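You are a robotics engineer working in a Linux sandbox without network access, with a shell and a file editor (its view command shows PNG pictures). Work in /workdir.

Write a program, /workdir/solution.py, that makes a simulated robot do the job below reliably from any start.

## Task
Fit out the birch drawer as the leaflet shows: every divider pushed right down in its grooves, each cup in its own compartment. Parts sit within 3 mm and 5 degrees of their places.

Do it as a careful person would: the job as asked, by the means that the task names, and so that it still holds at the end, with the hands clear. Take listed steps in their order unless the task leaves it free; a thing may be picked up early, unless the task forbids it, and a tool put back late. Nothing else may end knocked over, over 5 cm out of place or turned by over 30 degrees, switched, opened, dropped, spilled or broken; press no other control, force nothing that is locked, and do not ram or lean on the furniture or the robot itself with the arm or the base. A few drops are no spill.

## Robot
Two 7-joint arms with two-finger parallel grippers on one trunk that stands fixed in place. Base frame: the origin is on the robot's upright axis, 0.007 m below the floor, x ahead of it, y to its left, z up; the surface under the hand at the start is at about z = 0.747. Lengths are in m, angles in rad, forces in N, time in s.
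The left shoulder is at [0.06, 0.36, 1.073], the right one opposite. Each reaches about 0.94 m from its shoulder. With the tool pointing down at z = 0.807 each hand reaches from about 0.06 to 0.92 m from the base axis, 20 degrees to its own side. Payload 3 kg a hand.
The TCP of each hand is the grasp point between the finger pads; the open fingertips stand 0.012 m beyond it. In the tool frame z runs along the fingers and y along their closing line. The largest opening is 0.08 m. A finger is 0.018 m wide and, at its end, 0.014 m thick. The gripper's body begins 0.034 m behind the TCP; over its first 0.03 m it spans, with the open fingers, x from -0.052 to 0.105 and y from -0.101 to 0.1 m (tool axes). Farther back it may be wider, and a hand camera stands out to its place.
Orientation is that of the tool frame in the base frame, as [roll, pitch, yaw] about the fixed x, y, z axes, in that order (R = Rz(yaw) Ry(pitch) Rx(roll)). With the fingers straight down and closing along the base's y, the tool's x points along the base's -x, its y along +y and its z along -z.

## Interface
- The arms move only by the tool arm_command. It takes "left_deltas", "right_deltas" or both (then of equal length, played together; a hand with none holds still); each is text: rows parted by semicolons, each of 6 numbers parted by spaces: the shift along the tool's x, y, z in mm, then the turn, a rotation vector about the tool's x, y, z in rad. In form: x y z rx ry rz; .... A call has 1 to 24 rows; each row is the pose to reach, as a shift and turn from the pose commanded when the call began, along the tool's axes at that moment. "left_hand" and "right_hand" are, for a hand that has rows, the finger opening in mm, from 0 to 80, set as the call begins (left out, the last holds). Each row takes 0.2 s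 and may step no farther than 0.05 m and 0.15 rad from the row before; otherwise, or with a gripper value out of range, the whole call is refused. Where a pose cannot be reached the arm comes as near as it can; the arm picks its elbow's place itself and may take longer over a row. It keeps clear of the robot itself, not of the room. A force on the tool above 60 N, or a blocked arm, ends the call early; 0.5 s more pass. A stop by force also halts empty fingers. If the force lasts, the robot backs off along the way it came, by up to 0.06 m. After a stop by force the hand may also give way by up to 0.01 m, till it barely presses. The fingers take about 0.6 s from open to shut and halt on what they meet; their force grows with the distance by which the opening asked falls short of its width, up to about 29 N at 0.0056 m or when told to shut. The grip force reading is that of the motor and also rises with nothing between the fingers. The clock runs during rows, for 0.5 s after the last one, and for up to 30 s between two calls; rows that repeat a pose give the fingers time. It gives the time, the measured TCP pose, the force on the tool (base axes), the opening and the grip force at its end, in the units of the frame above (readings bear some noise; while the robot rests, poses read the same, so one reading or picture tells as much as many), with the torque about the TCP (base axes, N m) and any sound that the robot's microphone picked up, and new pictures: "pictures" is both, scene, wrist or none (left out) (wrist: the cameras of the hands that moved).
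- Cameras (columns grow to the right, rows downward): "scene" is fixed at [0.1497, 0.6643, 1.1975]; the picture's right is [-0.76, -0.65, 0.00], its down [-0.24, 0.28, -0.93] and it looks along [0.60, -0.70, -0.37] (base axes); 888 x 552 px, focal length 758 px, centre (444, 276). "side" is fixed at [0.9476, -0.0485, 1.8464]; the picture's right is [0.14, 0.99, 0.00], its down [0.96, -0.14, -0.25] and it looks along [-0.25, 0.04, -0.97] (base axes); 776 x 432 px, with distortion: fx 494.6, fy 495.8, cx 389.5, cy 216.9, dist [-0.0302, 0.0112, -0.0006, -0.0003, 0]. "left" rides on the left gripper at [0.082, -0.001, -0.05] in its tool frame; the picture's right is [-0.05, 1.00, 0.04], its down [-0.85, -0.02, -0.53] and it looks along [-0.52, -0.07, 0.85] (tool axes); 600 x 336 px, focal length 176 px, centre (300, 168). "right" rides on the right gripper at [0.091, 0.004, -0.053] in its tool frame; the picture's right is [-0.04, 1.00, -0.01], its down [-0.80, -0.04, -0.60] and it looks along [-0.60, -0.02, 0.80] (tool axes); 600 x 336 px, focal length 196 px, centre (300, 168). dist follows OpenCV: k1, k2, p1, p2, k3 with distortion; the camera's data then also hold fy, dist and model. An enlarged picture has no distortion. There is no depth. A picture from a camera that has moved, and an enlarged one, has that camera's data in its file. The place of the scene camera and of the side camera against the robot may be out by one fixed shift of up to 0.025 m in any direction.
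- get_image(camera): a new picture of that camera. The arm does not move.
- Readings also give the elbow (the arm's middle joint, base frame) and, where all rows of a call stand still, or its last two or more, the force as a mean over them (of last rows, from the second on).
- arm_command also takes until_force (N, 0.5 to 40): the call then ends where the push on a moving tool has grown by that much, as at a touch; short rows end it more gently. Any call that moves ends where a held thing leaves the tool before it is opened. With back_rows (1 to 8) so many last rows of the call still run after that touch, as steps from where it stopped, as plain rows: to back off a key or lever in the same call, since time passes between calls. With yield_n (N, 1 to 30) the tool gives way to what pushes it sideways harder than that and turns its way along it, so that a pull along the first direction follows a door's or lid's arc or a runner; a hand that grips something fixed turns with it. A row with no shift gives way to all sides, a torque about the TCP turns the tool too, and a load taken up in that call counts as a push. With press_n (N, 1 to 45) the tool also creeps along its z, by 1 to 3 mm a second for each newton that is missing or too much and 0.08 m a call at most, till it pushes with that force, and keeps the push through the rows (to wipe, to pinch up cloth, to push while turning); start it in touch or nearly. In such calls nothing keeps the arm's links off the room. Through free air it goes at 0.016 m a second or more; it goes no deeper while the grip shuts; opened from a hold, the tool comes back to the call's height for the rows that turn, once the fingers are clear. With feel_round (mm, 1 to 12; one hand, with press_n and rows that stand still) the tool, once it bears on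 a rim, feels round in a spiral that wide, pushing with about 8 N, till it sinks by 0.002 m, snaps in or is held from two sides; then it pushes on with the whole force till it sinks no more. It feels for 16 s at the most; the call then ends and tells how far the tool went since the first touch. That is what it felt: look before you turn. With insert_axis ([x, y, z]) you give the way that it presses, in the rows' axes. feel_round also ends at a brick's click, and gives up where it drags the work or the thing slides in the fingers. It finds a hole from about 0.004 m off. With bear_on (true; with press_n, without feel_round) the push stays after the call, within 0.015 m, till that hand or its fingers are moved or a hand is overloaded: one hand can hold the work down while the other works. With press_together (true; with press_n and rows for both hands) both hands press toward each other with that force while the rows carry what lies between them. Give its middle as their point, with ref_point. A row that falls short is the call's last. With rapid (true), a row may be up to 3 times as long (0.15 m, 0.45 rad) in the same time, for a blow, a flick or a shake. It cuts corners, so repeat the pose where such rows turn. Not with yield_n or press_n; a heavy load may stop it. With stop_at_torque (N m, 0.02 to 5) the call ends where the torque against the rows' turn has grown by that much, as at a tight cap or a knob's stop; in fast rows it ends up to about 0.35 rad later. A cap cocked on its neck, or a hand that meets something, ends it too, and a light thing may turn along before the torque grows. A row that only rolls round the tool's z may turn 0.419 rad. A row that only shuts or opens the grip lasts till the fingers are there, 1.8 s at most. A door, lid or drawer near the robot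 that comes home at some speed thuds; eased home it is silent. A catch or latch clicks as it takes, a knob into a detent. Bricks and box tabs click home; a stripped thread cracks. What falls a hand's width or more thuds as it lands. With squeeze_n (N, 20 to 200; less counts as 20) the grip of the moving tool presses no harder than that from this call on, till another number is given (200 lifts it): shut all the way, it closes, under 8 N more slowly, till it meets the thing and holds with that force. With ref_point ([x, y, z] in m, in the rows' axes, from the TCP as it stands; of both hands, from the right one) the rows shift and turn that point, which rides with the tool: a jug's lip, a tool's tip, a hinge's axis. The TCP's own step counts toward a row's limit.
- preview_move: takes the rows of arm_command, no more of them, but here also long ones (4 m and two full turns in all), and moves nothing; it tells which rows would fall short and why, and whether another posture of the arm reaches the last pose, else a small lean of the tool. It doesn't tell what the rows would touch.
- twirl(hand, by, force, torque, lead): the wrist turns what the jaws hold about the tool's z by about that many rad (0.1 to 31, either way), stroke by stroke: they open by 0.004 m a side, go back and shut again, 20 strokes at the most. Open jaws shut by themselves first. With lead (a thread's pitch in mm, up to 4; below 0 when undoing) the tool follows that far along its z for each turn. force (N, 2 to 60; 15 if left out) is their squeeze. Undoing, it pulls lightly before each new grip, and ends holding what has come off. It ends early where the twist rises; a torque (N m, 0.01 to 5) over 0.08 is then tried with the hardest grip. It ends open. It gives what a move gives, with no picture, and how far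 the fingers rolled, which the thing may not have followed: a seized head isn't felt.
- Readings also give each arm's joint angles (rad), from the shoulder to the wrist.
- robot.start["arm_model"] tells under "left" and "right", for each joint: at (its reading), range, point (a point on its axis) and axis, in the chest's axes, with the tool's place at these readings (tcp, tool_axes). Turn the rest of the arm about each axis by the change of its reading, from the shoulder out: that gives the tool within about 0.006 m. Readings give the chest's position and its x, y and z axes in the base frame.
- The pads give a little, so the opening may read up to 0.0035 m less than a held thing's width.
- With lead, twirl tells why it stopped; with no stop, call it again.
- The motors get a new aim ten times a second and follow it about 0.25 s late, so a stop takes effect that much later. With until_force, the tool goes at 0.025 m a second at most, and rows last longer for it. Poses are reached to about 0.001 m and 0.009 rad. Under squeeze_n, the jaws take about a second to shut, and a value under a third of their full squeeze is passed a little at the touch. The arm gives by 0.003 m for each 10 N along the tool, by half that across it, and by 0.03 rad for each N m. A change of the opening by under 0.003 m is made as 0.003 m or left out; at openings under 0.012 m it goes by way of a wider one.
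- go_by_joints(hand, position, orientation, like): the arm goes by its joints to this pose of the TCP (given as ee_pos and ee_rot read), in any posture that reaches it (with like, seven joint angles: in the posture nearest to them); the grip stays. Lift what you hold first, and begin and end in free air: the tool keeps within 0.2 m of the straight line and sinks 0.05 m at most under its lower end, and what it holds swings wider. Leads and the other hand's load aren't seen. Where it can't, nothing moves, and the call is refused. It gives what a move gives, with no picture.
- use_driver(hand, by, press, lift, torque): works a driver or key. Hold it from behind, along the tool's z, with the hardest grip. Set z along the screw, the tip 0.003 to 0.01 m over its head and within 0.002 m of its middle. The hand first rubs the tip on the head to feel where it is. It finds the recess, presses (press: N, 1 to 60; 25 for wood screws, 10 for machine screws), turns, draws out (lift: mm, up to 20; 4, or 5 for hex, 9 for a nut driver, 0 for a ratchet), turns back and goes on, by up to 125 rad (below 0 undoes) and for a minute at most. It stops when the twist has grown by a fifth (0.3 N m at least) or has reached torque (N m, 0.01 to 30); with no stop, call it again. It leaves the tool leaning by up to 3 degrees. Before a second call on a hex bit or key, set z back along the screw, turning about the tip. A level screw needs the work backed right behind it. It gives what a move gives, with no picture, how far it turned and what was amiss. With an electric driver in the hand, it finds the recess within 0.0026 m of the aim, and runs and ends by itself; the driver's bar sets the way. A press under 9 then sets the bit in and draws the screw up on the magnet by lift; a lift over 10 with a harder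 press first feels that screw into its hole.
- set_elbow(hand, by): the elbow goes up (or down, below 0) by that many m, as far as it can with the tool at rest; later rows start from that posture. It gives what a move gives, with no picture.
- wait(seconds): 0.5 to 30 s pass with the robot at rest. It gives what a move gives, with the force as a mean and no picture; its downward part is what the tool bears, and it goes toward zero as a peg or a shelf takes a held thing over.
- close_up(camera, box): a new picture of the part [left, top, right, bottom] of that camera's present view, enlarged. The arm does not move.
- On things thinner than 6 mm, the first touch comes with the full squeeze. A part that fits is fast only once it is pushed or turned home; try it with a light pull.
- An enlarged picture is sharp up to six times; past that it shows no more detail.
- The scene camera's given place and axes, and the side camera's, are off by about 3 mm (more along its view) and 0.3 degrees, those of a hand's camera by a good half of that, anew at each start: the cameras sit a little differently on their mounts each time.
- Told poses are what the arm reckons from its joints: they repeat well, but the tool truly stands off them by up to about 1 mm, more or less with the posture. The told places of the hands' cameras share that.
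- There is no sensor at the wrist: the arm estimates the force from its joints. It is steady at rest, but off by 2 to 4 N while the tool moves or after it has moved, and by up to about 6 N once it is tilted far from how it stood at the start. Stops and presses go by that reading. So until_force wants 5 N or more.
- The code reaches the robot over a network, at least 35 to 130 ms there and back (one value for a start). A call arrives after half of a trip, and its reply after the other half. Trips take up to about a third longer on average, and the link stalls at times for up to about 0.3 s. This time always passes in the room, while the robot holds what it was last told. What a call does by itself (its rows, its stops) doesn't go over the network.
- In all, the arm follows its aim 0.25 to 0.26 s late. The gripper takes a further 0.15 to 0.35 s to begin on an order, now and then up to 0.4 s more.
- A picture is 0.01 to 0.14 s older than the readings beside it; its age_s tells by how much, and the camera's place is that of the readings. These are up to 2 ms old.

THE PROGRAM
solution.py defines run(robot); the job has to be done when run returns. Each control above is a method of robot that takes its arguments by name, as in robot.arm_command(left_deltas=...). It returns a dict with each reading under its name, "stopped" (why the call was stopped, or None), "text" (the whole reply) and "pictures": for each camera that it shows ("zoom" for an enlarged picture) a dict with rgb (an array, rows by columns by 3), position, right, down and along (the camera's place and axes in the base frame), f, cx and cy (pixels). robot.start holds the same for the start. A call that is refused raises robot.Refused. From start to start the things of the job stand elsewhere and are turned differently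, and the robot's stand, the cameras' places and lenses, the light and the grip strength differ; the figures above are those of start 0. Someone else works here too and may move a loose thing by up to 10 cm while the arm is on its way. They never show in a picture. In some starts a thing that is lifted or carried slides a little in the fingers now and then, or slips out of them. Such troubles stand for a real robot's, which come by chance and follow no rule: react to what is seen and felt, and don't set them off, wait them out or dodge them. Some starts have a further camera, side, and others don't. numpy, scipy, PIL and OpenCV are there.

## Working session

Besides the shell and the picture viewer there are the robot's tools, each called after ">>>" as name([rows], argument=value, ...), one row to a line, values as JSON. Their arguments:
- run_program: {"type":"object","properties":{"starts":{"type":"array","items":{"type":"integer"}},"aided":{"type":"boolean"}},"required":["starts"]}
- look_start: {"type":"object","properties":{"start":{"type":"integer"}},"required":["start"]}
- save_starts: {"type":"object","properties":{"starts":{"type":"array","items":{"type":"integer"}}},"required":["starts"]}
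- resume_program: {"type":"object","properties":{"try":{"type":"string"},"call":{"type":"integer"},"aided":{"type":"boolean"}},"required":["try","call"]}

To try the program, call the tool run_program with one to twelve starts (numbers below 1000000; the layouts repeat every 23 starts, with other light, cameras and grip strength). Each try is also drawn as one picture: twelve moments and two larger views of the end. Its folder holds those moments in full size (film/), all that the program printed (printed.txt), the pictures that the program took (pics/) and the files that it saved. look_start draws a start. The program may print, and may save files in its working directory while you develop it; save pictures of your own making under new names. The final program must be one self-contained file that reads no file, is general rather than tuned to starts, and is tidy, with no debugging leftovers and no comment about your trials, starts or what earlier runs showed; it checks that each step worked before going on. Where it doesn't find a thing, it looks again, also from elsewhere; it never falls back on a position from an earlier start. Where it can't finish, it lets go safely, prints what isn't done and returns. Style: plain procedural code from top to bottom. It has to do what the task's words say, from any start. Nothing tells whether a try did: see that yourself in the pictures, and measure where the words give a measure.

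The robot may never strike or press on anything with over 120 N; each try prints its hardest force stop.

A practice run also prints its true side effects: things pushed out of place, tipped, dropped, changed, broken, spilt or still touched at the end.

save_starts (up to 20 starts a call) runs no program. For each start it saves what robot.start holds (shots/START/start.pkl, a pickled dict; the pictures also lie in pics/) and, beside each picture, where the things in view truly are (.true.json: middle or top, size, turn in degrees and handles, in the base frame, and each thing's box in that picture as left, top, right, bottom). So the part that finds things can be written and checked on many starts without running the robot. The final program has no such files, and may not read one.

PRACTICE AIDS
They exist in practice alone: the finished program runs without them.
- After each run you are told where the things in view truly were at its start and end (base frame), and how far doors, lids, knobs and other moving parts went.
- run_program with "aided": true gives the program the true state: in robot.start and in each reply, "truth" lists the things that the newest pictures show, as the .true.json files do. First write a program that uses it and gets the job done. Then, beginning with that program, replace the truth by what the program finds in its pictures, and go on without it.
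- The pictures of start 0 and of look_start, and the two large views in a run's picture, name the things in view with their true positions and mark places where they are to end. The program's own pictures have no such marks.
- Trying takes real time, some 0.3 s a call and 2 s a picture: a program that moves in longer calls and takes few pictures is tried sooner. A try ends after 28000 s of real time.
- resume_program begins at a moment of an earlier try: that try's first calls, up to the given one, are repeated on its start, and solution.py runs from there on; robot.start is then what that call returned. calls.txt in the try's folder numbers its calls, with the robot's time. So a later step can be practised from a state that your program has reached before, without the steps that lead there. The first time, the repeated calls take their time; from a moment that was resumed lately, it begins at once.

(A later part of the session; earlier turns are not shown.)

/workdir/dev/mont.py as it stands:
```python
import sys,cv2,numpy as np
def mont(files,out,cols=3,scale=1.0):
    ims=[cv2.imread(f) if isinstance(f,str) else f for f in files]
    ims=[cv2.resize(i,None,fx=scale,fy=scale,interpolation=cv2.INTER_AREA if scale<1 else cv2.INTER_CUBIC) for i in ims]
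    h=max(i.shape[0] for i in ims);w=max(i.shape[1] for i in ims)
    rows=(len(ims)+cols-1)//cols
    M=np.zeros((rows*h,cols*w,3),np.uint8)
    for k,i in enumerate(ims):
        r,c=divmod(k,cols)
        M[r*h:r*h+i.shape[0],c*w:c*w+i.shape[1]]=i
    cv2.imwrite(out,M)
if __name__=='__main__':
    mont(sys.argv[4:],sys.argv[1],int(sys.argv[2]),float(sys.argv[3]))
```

```bash
cd /workdir && ls -la . src dev runs && cat src/00_head.py src/10_motion.py
```

```text
.:
total 40
drwxr-xr-x  8 agent agent 4096 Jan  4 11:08 .
drwxr-xr-x 22 root  root  4096 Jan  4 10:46 ..
drwxr-xr-x  2 agent agent 4096 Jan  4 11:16 dev
drwxr-xr-x  2 agent agent 4096 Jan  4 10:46 pics
drwxr-xr-x 26 agent agent 4096 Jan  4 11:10 runs
drwxr-xr-x 14 agent agent 4096 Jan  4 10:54 shots
-rw-r--r--  1 agent agent 8085 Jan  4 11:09 solution.py
drwxr-xr-x  2 agent agent 4096 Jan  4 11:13 src
drwxr-xr-x  3 agent agent 4096 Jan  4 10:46 start0

dev:
total 19520
drwxr-xr-x 2 agent agent    4096 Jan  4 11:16 .
drwxr-xr-x 8 agent agent    4096 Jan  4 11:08 ..
-rw-r--r-- 1 agent agent 3884369 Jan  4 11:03 a1.png
-rw-r--r-- 1 agent agent 1280434 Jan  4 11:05 a2.png
-rw-r--r-- 1 agent agent  835927 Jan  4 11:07 a3.png
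-rw-r--r-- 1 agent agent 2712267 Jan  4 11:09 a4.png
-rw-r--r-- 1 agent agent 1137314 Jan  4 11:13 a5.png
-rw-r--r-- 1 agent agent  433515 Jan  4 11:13 a6.png
-rw-r--r-- 1 agent agent 1217057 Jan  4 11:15 a7.png
-rw-r--r-- 1 agent agent  792673 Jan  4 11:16 a8.png
-rw-r--r-- 1 agent agent    1527 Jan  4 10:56 base.py
-rw-r--r-- 1 agent agent    3498 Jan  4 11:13 bundle.py
-rw-r--r-- 1 agent agent    3375 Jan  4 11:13 drawers.pkl
-rw-r--r-- 1 agent agent    1348 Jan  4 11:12 lib.py
-rw-r--r-- 1 agent agent 3917822 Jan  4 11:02 m.png
-rw-r--r-- 1 agent agent 3683263 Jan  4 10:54 m2.png
-rw-r--r-- 1 agent agent     623 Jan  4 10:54 mont.py
-rw-r--r-- 1 agent agent    2905 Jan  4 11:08 probe1.py
-rw-r--r-- 1 agent agent     709 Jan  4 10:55 t1.py
-rw-r--r-- 1 agent agent     728 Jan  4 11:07 t2.py
-rw-r--r-- 1 agent agent    1520 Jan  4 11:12 t3.py
-rw-r--r-- 1 agent agent     822 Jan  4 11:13 t4.py
-rw-r--r-- 1 agent agent    2408 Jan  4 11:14 t5.py
-rw-r--r-- 1 agent agent    1372 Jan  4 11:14 t6.py
-rw-r--r-- 1 agent agent     973 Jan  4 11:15 t7.py
-rw-r--r-- 1 agent agent     887 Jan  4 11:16 t8.py
-rw-r--r-- 1 agent agent     750 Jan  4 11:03 util.py

runs:
total 104
drwxr-xr-x 26 agent agent 4096 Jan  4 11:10 .
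drwxr-xr-x  8 agent agent 4096 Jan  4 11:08 ..
drwxr-xr-x  4 agent agent 4096 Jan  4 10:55 002_start0
drwxr-xr-x  4 agent agent 4096 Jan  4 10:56 003_start0
drwxr-xr-x  4 agent agent 4096 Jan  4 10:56 003_start1
drwxr-xr-x  4 agent agent 4096 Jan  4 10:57 003_start10
drwxr-xr-x  4 agent agent 4096 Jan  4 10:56 003_start11
drwxr-xr-x  4 agent agent 4096 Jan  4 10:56 003_start2
drwxr-xr-x  4 agent agent 4096 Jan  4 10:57 003_start3
drwxr-xr-x  4 agent agent 4096 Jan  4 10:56 003_start4
drwxr-xr-x  4 agent agent 4096 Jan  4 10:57 003_start5
drwxr-xr-x  4 agent agent 4096 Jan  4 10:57 003_start6
drwxr-xr-x  4 agent agent 4096 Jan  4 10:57 003_start7
drwxr-xr-x  4 agent agent 4096 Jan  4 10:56 003_start8
drwxr-xr-x  4 agent agent 4096 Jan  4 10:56 003_start9
drwxr-xr-x  4 agent agent 4096 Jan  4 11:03 004_start0
drwxr-xr-x  4 agent agent 4096 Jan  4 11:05 005_start0
drwxr-xr-x  4 agent agent 4096 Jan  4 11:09 006_start23
drwxr-xr-x  4 agent agent 4096 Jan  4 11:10 007_start24
drwxr-xr-x  4 agent agent 4096 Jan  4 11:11 007_start25
drwxr-xr-x  4 agent agent 4096 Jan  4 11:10 007_start27
drwxr-xr-x  4 agent agent 4096 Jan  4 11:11 007_start29
drwxr-xr-x  4 agent agent 4096 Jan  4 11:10 007_start30
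drwxr-xr-x  4 agent agent 4096 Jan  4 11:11 007_start31
drwxr-xr-x  4 agent agent 4096 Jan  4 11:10 007_start32
drwxr-xr-x  4 agent agent 4096 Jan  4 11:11 007_start34

src:
total 36
drwxr-xr-x 2 agent agent  4096 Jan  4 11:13 .
drwxr-xr-x 8 agent agent  4096 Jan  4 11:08 ..
-rw-r--r-- 1 agent agent   756 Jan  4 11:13 00_head.py
-rw-r--r-- 1 agent agent  4889 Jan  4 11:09 10_motion.py
-rw-r--r-- 1 agent agent 12758 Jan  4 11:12 20_vision.py
import cv2
import numpy as np
from numpy.linalg import inv, norm
from scipy.spatial.transform import Rotation

UP = np.array([0.0, 0.0, 1.0])
HANDS = ('left', 'right')

# The arms.
WRIST_BACK, WRIST_OUT = 0.207, 0.088
STRETCH = 0.712
ROLL_MIDDLE, ROLL_SPAN = {'left': -0.785, 'right': 0.785}, 2.7

# The kit at its nominal size; the real size is this times a measured scale.
DRAWER_DEPTH, DRAWER_WIDTH, DRAWER_HEIGHT, WALL, FLOOR = 0.264, 0.404, 0.061, 0.012, 0.006
THICK, HEIGHT = 0.010, 0.045
GROOVE_WIDTH, GROOVE_DEPTH = 0.0116, 0.0035
LENGTH = {'rail': 0.385, 'grooved': 0.167, 'short': 0.073}
COLUMN, ROW = 0.078, 0.040
RAIL_X, GROOVED_X, BACK_X = 0.047, -0.039, 0.086
RACK_FLOOR = 0.006
CUP_RADIUS, CUP_WALL, CUP_HEIGHT = 0.028, 0.003, 0.062

S = {}

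# ---------------------------------------------------------------- poses

def turn(vector):
    return Rotation.from_rotvec(vector).as_matrix()


def pose(position, axes=np.eye(3)):
    T = np.eye(4)
    T[:3, :3] = axes
    T[:3, 3] = position
    return T


def upright(x, y, z, yaw):
    return pose([x, y, z], turn(UP * yaw))


def carry(T, points):
    return np.asarray(points, float) @ T[:3, :3].T + T[:3, 3]


def shifted(T, shift):
    return pose(T[:3, 3] + shift, T[:3, :3])


def at_height(T, z):
    return shifted(T, UP * (z - T[2, 3]))


def yaw_of(T):
    return np.arctan2(T[1, 0], T[0, 0])


def wrap(angle, period=2 * np.pi):
    return (angle + period / 2) % period - period / 2


def gap(A, B):
    """Shift and turn that lead from pose A to pose B, in A's axes."""
    D = inv(A) @ B
    return D[:3, 3], Rotation.from_matrix(D[:3, :3]).as_rotvec()


def between(A, B, share):
    shift, spin = gap(A, B)
    return A @ pose(shift * share, turn(spin * share))


def tool_axes(yaw, pitch=0.0, roll=0.0):
    """Fingers down, the camera facing along yaw; a positive pitch lifts the camera."""
    return turn(UP * yaw) @ turn([roll, 0, 0]) @ turn([0, pitch, 0]) @ np.diag([-1.0, 1.0, -1.0])


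# ---------------------------------------------------------------- arms

def posture(hand, T):
    """Distance from shoulder to wrist at this tool pose, and the roll of the last joint."""
    z = T[:3, 2]
    arm = T[:3, 3] - WRIST_BACK * z - S['shoulder'][hand]
    out = arm - (arm @ z) * z
    roll = np.arctan2(-out @ T[:3, 1], -out @ T[:3, 0])
    return np.hypot(norm(out) - WRIST_OUT, arm @ z), wrap(roll - ROLL_MIDDLE[hand]) + ROLL_MIDDLE[hand]


def reaches(hand, T, stretch=STRETCH):
    distance, roll = posture(hand, T)
    return 0.27 < distance < stretch and abs(roll - ROLL_MIDDLE[hand]) < ROLL_SPAN


def tool(hand):
    reading = S['reading']
    return pose(reading[hand + '_ee_pos'], Rotation.from_euler('xyz', reading[hand + '_ee_rot']).as_matrix())


def opening(hand):
    return S['reading'][hand + '_grip_width']


def send(hand, poses, width=None, touching=False, **options):
    """One call with a row for each pose. True if all rows ran."""
    aim = S['aim'][hand]
    rows = []
    for T in poses:
        shift, spin = gap(aim, T)
        rows.append(' '.join('%.5f' % v for v in np.r_[shift * 1000, spin]))
    if width is not None:
        options[hand + '_hand'] = float(np.clip(width * 1000, 0, 80))
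    options[hand + '_deltas'] = '; '.join(rows)
    reading = S['reading'] = S['robot'].arm_command(**options)
    whole = reading['stopped'] is None and 'out of reach' not in reading['text']
    if not whole or 'press_n' in options:
        S['aim'][hand], S['trust'][hand] = tool(hand), 0
    elif touching:
        S['aim'][hand] = poses[-1]
    else:
        # The commanded pose is not told: it is averaged from where the free arm comes to rest.
        astray = norm(gap(poses[-1], tool(hand))[0]) > 0.004
        S['trust'][hand] = 1 if astray else min(S['trust'][hand] + 1, 5)
        S['aim'][hand] = between(poses[-1], tool(hand), 1 / S['trust'][hand])
    return whole


def move(hand, *waypoints, step=0.045, rest=0, **options):
    """Straight lines through the waypoints, then `rest` rows at rest. True if it got there."""
    poses = [S['aim'][hand]]
    for T in waypoints:
        start = poses[-1]
        shift, spin = gap(start, T)
        count = max(1, int(np.ceil(max(norm(shift) / step, norm(spin) / 0.125))))
        poses += [between(start, T, (i + 1) / count) for i in range(count)]
    poses = poses[1:] + poses[-1:] * rest
    for first in range(0, len(poses), 24):
        if not send(hand, poses[first:first + 24], **options):
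            return False
    return True


def travel(hand, goal, height, **options):
    """Up to the height, across with the wrist turning the way its joint allows, and down to the goal."""
    start = S['aim'][hand]
    ends = [at_height(T, max(T[2, 3], height)) for T in (start, goal)]
    yaws, leans = [], []
    for T in ends:
        lean = Rotation.align_vectors([T[:3, 2]], [-UP])[0]
        yaw = yaw_of(pose(np.zeros(3), -lean.as_matrix().T @ T[:3, :3]))
        dx, dy, _ = T[:3, 3] - S['shoulder'][hand]
        unwound = np.arctan2(dy, dx) + posture(hand, T)[1]
        yaws.append(unwound + wrap(yaw - unwound))
        leans.append(lean.as_rotvec())
    sweep = np.hypot(yaws[1] - yaws[0], norm(leans[1] - leans[0]))
    count = max(1, int(np.ceil(max(norm(ends[1][:3, 3] - ends[0][:3, 3]) / 0.044, sweep / 0.115))))
    waypoints = ends[:1] if start[2, 3] < height - 0.002 else []
    for share in np.linspace(0, 1, count + 1)[1:]:
        position, yaw, lean = ((1 - share) * a + share * b for a, b in ([T[:3, 3] for T in ends], yaws, leans))
        waypoints.append(pose(position, turn(lean) @ tool_axes(yaw)))
    return move(hand, *waypoints, goal, **options)
```

```bash
cd /workdir && cat src/20_vision.py && cat dev/lib.py && cat dev/probe1.py
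```

```text
# ---------------------------------------------------------------- shapes

def grooved_line(start, end, grooves):
    """Corners from start to end, with grooves cut to the left at these distances from the middle."""
    start, end = np.array(start), np.array(end)
    along = (end - start) / norm(end - start)
    deep = np.array([-along[1], along[0]]) * GROOVE_DEPTH
    corners = [start]
    for at in sorted(grooves):
        near, far = ((start + end) / 2 + along * (at + side * GROOVE_WIDTH / 2) for side in (-1, 1))
        corners += [near, near + deep, far + deep, far]
    return corners


def ring(corners, z):
    points = np.c_[corners, np.full(len(corners), z)]
    return np.stack([points, np.roll(points, -1, 0)], 1)


def prism(corners, bottom, top):
    low, high = ring(corners, bottom), ring(corners, top)
    return np.concatenate([high, low, np.stack([low[:, 0], high[:, 0]], 1)])


def make_shapes():
    """Edges and solid boxes of each kind of thing, about the middle of its underside."""
    columns, rows = COLUMN * np.array([-1.5, -0.5, 0.5, 1.5]), ROW * np.array([-1, 0, 1])
    shapes = {}
    for kind, grooves in (('rail', columns), ('grooved', rows), ('short', np.zeros(0))):
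        x, y = LENGTH[kind] / 2, THICK / 2
        corners = grooved_line([-x, -y], [x, -y], grooves) + [[x, -y]] + grooved_line([x, y], [-x, y], grooves) + [[-x, y]]
        starts, ends = np.r_[-x, grooves + GROOVE_WIDTH / 2], np.r_[grooves - GROOVE_WIDTH / 2, x]
        boxes = [[[a, -y, 0], [b, y, HEIGHT]] for a, b in zip(starts, ends)]
        boxes.append([[-x, GROOVE_DEPTH - y, 0], [x, y - GROOVE_DEPTH, HEIGHT]])
        shapes[kind] = {'edges': prism(corners, 0, HEIGHT), 'boxes': np.array(boxes)}

    a, b, top = DRAWER_DEPTH / 2, DRAWER_WIDTH / 2, DRAWER_HEIGHT
    x, y = a - WALL, b - WALL
    sides = np.r_[GROOVED_X + rows, RAIL_X]
    inner = (grooved_line([-x, -y], [-x, y], columns) + grooved_line([-x, y], [x, y], sides)
             + grooved_line([x, y], [x, -y], columns) + grooved_line([x, -y], [-x, -y], -sides))
    boxes = [[[-a, -b, 0], [a, b, FLOOR]]]
    for side in (-1, 1):
        boxes.append([[side * (x + GROOVE_DEPTH), -b, 0], [side * a, b, top]])
        boxes.append([[-a, side * (y + GROOVE_DEPTH), 0], [a, side * b, top]])
        for u, v in zip(np.r_[-b, columns + GROOVE_WIDTH / 2], np.r_[columns - GROOVE_WIDTH / 2, b]):
            boxes.append([[side * x, u, 0], [side * a, v, top]])
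        for u, v in zip(np.r_[-a, sides + GROOVE_WIDTH / 2], np.r_[sides - GROOVE_WIDTH / 2, a]):
            boxes.append([[u, side * y, 0], [v, side * b, top]])
    outer = prism([[-a, -b], [a, -b], [a, b], [-a, b]], 0, top)
    shapes['drawer'] = {'edges': np.concatenate([outer, prism(inner, FLOOR, top)]), 'boxes': np.sort(boxes, 1)}

    angles = np.linspace(0, 2 * np.pi, 48, endpoint=False)
    circle = np.c_[np.cos(angles), np.sin(angles)]
    half = 0.85 * CUP_RADIUS
    shapes['cup'] = {'edges': np.concatenate([ring(circle * r, CUP_HEIGHT) for r in (CUP_RADIUS, CUP_RADIUS - CUP_WALL)]),
                     'boxes': np.array([[[-half, -half, 0], [half, half, CUP_HEIGHT]]])}
    return shapes


SHAPES = make_shapes()


def along_edges(edges, counts):
    """So many evenly spread points on each edge, and the edge's direction at each."""
    index = np.repeat(np.arange(len(edges)), counts)
    share = (np.arange(len(index)) - np.repeat(np.cumsum(counts) - counts, counts) + 0.5) / counts[index]
    run = (edges[:, 1] - edges[:, 0])[index]
    return edges[index, 0] + run * share[:, None], run / norm(run, axis=1, keepdims=True)


def hand_boxes(width):
    """Boxes round the gripper's body, its counterweight and the fingers, in the tool's axes."""
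    boxes = [[[-0.022, -0.102, -0.11], [0.022, 0.102, -0.034]], [[-0.052, -0.018, -0.08], [-0.022, 0.018, -0.034]]]
    for side in (-1, 1):
        for inner, outer, back, front in ((0, 0.0155, -0.008, 0.0125), (0.005, 0.022, -0.017, -0.006), (0.011, 0.028, -0.035, -0.015)):
            boxes.append([[-0.0105, side * (width / 2 + inner), back], [0.0105, side * (width / 2 + outer), front]])
    return np.sort(boxes, 1)


# ---------------------------------------------------------------- pictures

def eye_of(picture):
    axes = Rotation.from_matrix(np.c_[picture['right'], picture['down'], picture['along']]).as_matrix()
    return pose(picture['position'], axes)


def project(view, points):
    """Pixel places of points, counted so that the first pixel's middle is 0."""
    local = carry(inv(view['eye']), points)
    return local[..., :2] / np.maximum(local[..., 2:], 1e-4) * view['f'] + view['centre'] - 0.5


def in_frame(view, pixels, margin=0):
    return ((pixels > margin) & (pixels < np.array(view['image'].shape[1::-1]) - 1 - margin)).all(-1)


def read_pixels(image, pixels):
    flat = np.clip(pixels, -10, 10000).astype(np.float32).reshape(len(pixels), -1, 2)
    values = cv2.remap(image, flat, None, cv2.INTER_LINEAR, borderMode=cv2.BORDER_REPLICATE)
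    return values.reshape(pixels.shape[:-1] + image.shape[2:])


def solid(thing):
    return thing['T'], SHAPES[thing['kind']]['boxes'] * S['scale']


def hidden(view, points, solids):
    """Which points lie behind the camera's own hand or one of the solids."""
    behind = np.zeros(len(points), bool)
    for T, boxes in list(solids) + view['blinds']:
        eye = carry(inv(T), view['eye'][:3, 3])
        rays = (carry(inv(T), points) - eye)[:, None] + 1e-12
        low, high = (boxes[:, 0] + 0.0001 - eye) / rays, (boxes[:, 1] - 0.0001 - eye) / rays
        enter, leave = np.minimum(low, high).max(2), np.maximum(low, high).min(2)
        behind |= ((enter < leave) & (enter < 1) & (leave > 0)).any(1)
    return behind


def edge_field(image, blur=0.8):
    """Edges as doubled directions (cos, sin), nearly 1 long on the crest of any clear edge."""
    image = cv2.GaussianBlur(image, (0, 0), blur)
    gx, gy = (cv2.Scharr(image, cv2.CV_32F, *order) / 32 for order in ((1, 0), (0, 1)))
    field = np.dstack([(gx * gx - gy * gy).sum(2), (2 * gx * gy).sum(2)])
    power = norm(field, axis=2) + 1e-9
    strength = np.sqrt(power)
    crest = cv2.dilate(strength, np.ones((3, 3), np.uint8))
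    weight = (strength / crest) ** 2 * strength / (strength + 2.5)
    return (field * (weight / power)[..., None]).astype(np.float32)


def doubled(directions):
    """Doubled direction of the normal to lines with these directions."""
    angle = 2 * np.arctan2(directions[..., 1], directions[..., 0])
    return -np.stack([np.cos(angle), np.sin(angle)], -1)


def detect(views, outline, z, centre, half, yaws, pitch, count=1, solids=()):
    """Best places (score, x, y, yaw) for a level outline at height z, within `half` of the centre."""
    radius = int(norm(outline[..., :2], axis=2).max() / pitch) + 2
    xs, ys = (c + pitch * np.arange(-int(h / pitch) - radius, int(h / pitch) + radius + 1) for c, h in zip(centre, half))
    grid = np.dstack(np.broadcast_arrays(xs[None], ys[:, None], z))
    total, number = 0, 0
    for view in views:
        pixels = project(view, grid)
        coarse = grid[::3, ::3]
        blind = hidden(view, coarse.reshape(-1, 3), solids).reshape(coarse.shape[:2]).astype(np.float32)
        seen = in_frame(view, pixels, 2) & (cv2.resize(blind, grid.shape[1::-1]) < 0.1)
        shrink = pitch * view['f'] / norm(view['eye'][:3, 3] - [*centre, z])
        image = cv2.GaussianBlur(view['image'], (0, 0), 0.4 * shrink) if shrink > 1.3 else view['image']
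        total, number = total + edge_field(read_pixels(image, pixels)) * seen[..., None], number + seen
    field = (total / np.maximum(number, 0.5 + len(views) / 2)[..., None]).astype(np.float32)

    lengths = norm(outline[:, 1] - outline[:, 0], axis=1)
    counts = np.ceil(lengths / (0.25 * pitch)).astype(int)
    points, directions = along_edges(outline, counts)
    weights = np.repeat(lengths / counts, counts)
    lengthwise = np.abs(directions[:, 0]) > 0.707
    best, best_yaw = np.full(grid.shape[:2], -1.0), np.zeros(grid.shape[:2])
    for yaw in yaws:
        R = turn(UP * yaw)
        cells = np.rint(points @ R.T / pitch).astype(int) + radius
        score = 1
        for group in (lengthwise, ~lengthwise):
            kernel = np.zeros((2 * radius + 1, 2 * radius + 1, 2), np.float32)
            marks = doubled(directions[group] @ R.T) * (weights[group] / weights[group].sum())[:, None]
            np.add.at(kernel, (cells[group, 1], cells[group, 0]), marks)
            score = score * np.maximum(sum(cv2.filter2D(field[..., k], -1, kernel[..., k]) for k in (0, 1)), 0)
        best_yaw[score > best] = yaw
        best = np.maximum(best, score)
    peaks = best == cv2.dilate(best, np.ones((5, 5), np.uint8))
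    rows, columns = np.nonzero(peaks[radius:-radius, radius:-radius])
    found = [(np.sqrt(best[r, c]), xs[c], ys[r], best_yaw[r, c]) for r, c in zip(rows + radius, columns + radius)]
    return sorted(found, reverse=True)[:count]


def visible_marks(view, edges, T, solids, spacing=4.0):
    """Points and directions, a few pixels apart, on those edges of a thing at T that the view shows."""
    lengths = norm(edges[:, 1] - edges[:, 0], axis=1)
    nearest = norm(carry(T, edges.mean(1)) - view['eye'][:3, 3], axis=1)
    counts = np.clip(lengths * view['f'] / nearest / spacing + 0.3, 0, 250).astype(int)
    points, directions = along_edges(edges, counts)
    pixels = project(view, carry(T, points))
    stride = norm(project(view, carry(T, points + directions * np.repeat(lengths / np.maximum(counts, 1), counts)[:, None])) - pixels, axis=1)
    keep = in_frame(view, pixels, 4) & (np.diff(np.floor(np.cumsum(np.minimum(stride / spacing, 1))), prepend=0) > 0)
    keep[keep] = ~hidden(view, carry(T, points[keep]), solids)
    return points[keep], directions[keep]


def find_edges(view, points, directions, reach):
    """For points on edges: how far off, in pixels, the picture has edges, how strong they are,
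    and by how many pixels each point's edge moves with the point."""
    pixels = project(view, points)
    tangent = project(view, points + 1e-4 * directions) - pixels
    tangent /= norm(tangent, axis=1, keepdims=True) + 1e-12
    normal = tangent[:, ::-1] * [-1, 1]
    slope = np.stack([((project(view, points + 1e-5 * axis) - pixels) * normal).sum(1) / 1e-5 for axis in np.eye(3)], 1)
    steps = np.arange(-reach - 1.5, reach + 1.6, 0.5)
    spots = pixels[:, None, None] + steps[:, None, None] * normal[:, None, None] + np.array([[-1.2], [0], [1.2]]) * tangent[:, None, None]
    profile = read_pixels(view['smooth'], spots).mean(2)
    rise = norm(profile[:, 2:] - profile[:, :-2], axis=2)
    before, here, after = rise[:, :-2], rise[:, 1:-1], rise[:, 2:]
    crest = (here > before) & (here >= after) & (here > 2.0)
    offsets = steps[2:-2] + 0.25 * (after - before) / np.maximum(2 * here - before - after, 1e-6)
    return np.where(crest, offsets, 0), np.where(crest, here, 0), slope


def fit_edges(views, edges, boxes, T, give, reach=3.0, solids=()):
    """Moves a shape from T till its edges lie on those in the views. `give` tells how far it may
    shift and turn along its own axes, and grow. Gives pose, growth and the share of edges found."""
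    give = np.array(give, float) + 1e-9
    moved, growth, share = np.zeros(7), 1.0, 0.0
    for width in (reach, max(0.6 * reach, 1.5), 1.5, 1.0):
        offsets, strengths, slopes = [], [], []
        for view in views:
            points, directions = visible_marks(view, edges * growth, T, list(solids) + [(T, boxes * growth)])
            if len(points):
                offset, strength, slope = find_edges(view, carry(T, points), directions @ T[:3, :3].T, np.ceil(2 * width))
                slope = slope @ T[:3, :3]
                offsets.append(offset)
                strengths.append(strength)
                slopes.append(np.c_[slope, np.cross(points, slope), (points * slope).sum(1)])
        if sum(map(len, offsets)) < 12:
            return T, growth, 0.0
        offsets, strengths, J = np.vstack(offsets), np.vstack(strengths), np.vstack(slopes) * give
        trust = strengths / (strengths + 6)
        step, each = np.zeros(7), np.arange(len(J))
        for _ in range(5):
            misses = offsets - (J @ step)[:, None]
            merit = trust / (1 + (misses / width) ** 2) ** 2
            pick = merit.argmax(1)
            weight = merit[each, pick] * 4 / width ** 2
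            step = np.linalg.solve(J.T @ (J * weight[:, None]) + np.eye(7), J.T @ (weight * offsets[each, pick]) - moved)
        moved += step
        T = T @ pose((step * give)[:3], turn((step * give)[3:6]))
        growth *= 1 + step[6] * give[6]
        share = ((np.abs(misses) < 0.9) & (strengths > 2.5)).any(1).mean()
    return T, growth, share
import glob,pickle,sys,time
sys.path.insert(0,'/workdir/dev')
from mont import mont
for f in sorted(glob.glob('/workdir/src/*.py')): exec(compile(open(f).read(),f,'exec'))
np.set_printoptions(precision=4,suppress=True,linewidth=160)
def mkview(p):
    im=p['rgb'].astype(np.float32)
    return dict(image=im,smooth=cv2.GaussianBlur(im,(0,0),0.6),eye=eye_of(p),f=p['f'],centre=np.array([p['cx'],p['cy']]),tool=p['tool'],blinds=[(p['tool'],hand_boxes(p['width']))],hand=p['hand'],tag=p.get('tag'),width=p['width'])
def sets():
    for f in sorted(glob.glob('/workdir/runs/00[67]_start*/data.pkl')):
        d=pickle.load(open(f,'rb')); d['views']=[mkview(p) for p in d['pics']]; d['name']=f.split('/')[-2]; yield d
def draw(view,items,k=2,solids=()):
    im=cv2.resize(view['image'].astype(np.uint8),None,fx=k,fy=k,interpolation=cv2.INTER_CUBIC)[:,:,::-1].copy()
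    for edges,boxes,T in items:
        p,_=visible_marks(view,edges,T,list(solids)+[(T2,b) for _,b,T2 in items])
        if len(p)==0: continue
        for u,v in (project(view,carry(T,p))+0.5)*k-0.5:
            cv2.circle(im,(int(round(u)),int(round(v))),1 if k>1.5 else 0,(255,0,255),-1)
    return im
def item(kind,T,s): return SHAPES[kind]['edges']*s,SHAPES[kind]['boxes']*s,T
def top_outline(kind,s):
    e=SHAPES[kind]['edges']; return e[(e[:,:,2]>e[:,:,2].max()-1e-6).all(1)]*s

def project(c, P):
    d = np.asarray(P, float) - c['position']
    z = d @ c['along']
    return np.stack([c['cx'] + c['f'] * (d @ c['right']) / z, c['cy'] + c['f'] * (d @ c['down']) / z], -1)

def zoom_on(robot, h, c, P, k):
    u, v = project(c, P)
    H, W = c['rgb'].shape[:2]
    w, hh = W / k, H / k
    l = min(max(u - w / 2, 0), W - w); t = min(max(v - hh / 2, 0), H - hh)
    return robot.close_up(camera=h, box=[l, t, l + w, t + hh])['pictures']['zoom']

def run(robot):
    import pickle
    S.update(robot=robot, reading=robot.start, shoulder={'left': np.array([0.06, 0.36, 1.073]), 'right': np.array([0.06, -0.36, 1.073])})
    S['aim'] = {h: tool(h) for h in HANDS}; S['trust'] = {h: 2 for h in HANDS}
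    T = {t['name']: t for t in robot.start['truth']}
    d = np.array(T['birch drawer']['centre']); top = T['birch drawer']['foot_top_z'][1]; d[2] = top
    mount = {h: carry(inv(tool(h)), robot.start['pictures'][h]['position']) for h in HANDS}
    out = []
    def keep(tag, h, c):
        out.append(dict(c, tag=tag, hand=h, tool=tool(h), width=opening(h), q=S['reading'][h + '_joint angles']))
        return c
    def look(tag, h, P, az, tilt, dist, zooms=(), **kw):
        for extra in np.arange(0, 0.8, 0.05):
            b = tilt + extra
            R = tool_axes(az, 0.44 - b)
            C = np.array(P) + dist * np.array([-np.cos(az) * np.sin(b), -np.sin(az) * np.sin(b), np.cos(b)])
            G = pose(C - R @ mount[h], R)
            if reaches(h, G, 0.70): break
        ok = travel(h, G, 0.93, rest=4, **kw)
        print(tag, h, ok, round(extra, 2), np.round(posture(h, G), 3), S['reading'][h + '_joint angles'], np.round(gap(G, tool(h))[0] * 1000, 1))
        c = keep(tag, h, robot.get_image(camera=h)['pictures'][h])
        for Q, k in zooms: keep(tag + 'z', h, zoom_on(robot, h, c, Q, k))
        return c
    for h, sg in (('left', 1), ('right', -1)):
        o = 'right' if h == 'left' else 'left'
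        travel(o, pose([0.45, -0.5 * sg, 1.05], tool_axes(0)), 1.0)
        look('over', h, [0.68, 0.0, top], -0.3 * sg, 0.3, 0.42)
        look('drawer', h, d, 0.0, 0.15, 0.30, [(d, 1.5)])
        look('drawer', h, d, -1.2 * sg, 0.5, 0.33, [(d, 1.3)])
        g = d + [0.03, 0.33 * sg, 0]
        look('survey', h, g, -0.5, 0.2, 0.33)
        look('survey', h, g, 0.5, 0.55, 0.33)
        travel(h, pose([0.45, 0.3 * sg, 0.95], tool_axes(0, 0.7)), 0.95, rest=3, width=0.08)
        c = keep('finger', h, robot.get_image(camera=h)['pictures'][h])
        keep('fingerz', h, zoom_on(robot, h, c, tool(h)[:3, 3], 2.2))
        move(h, S['aim'][h], rest=6, width=0.025)
        keep('fingerz', h, zoom_on(robot, h, c, tool(h)[:3, 3], 4))
    pickle.dump(dict(pics=out, truth=robot.start['truth'], start={h: (robot.start['pictures'][h], robot.start[h + '_ee_pos'], robot.start[h + '_ee_rot']) for h in HANDS}), open('data.pkl', 'wb'))
    print('\n' * 3 + ' ' * 2500)
```

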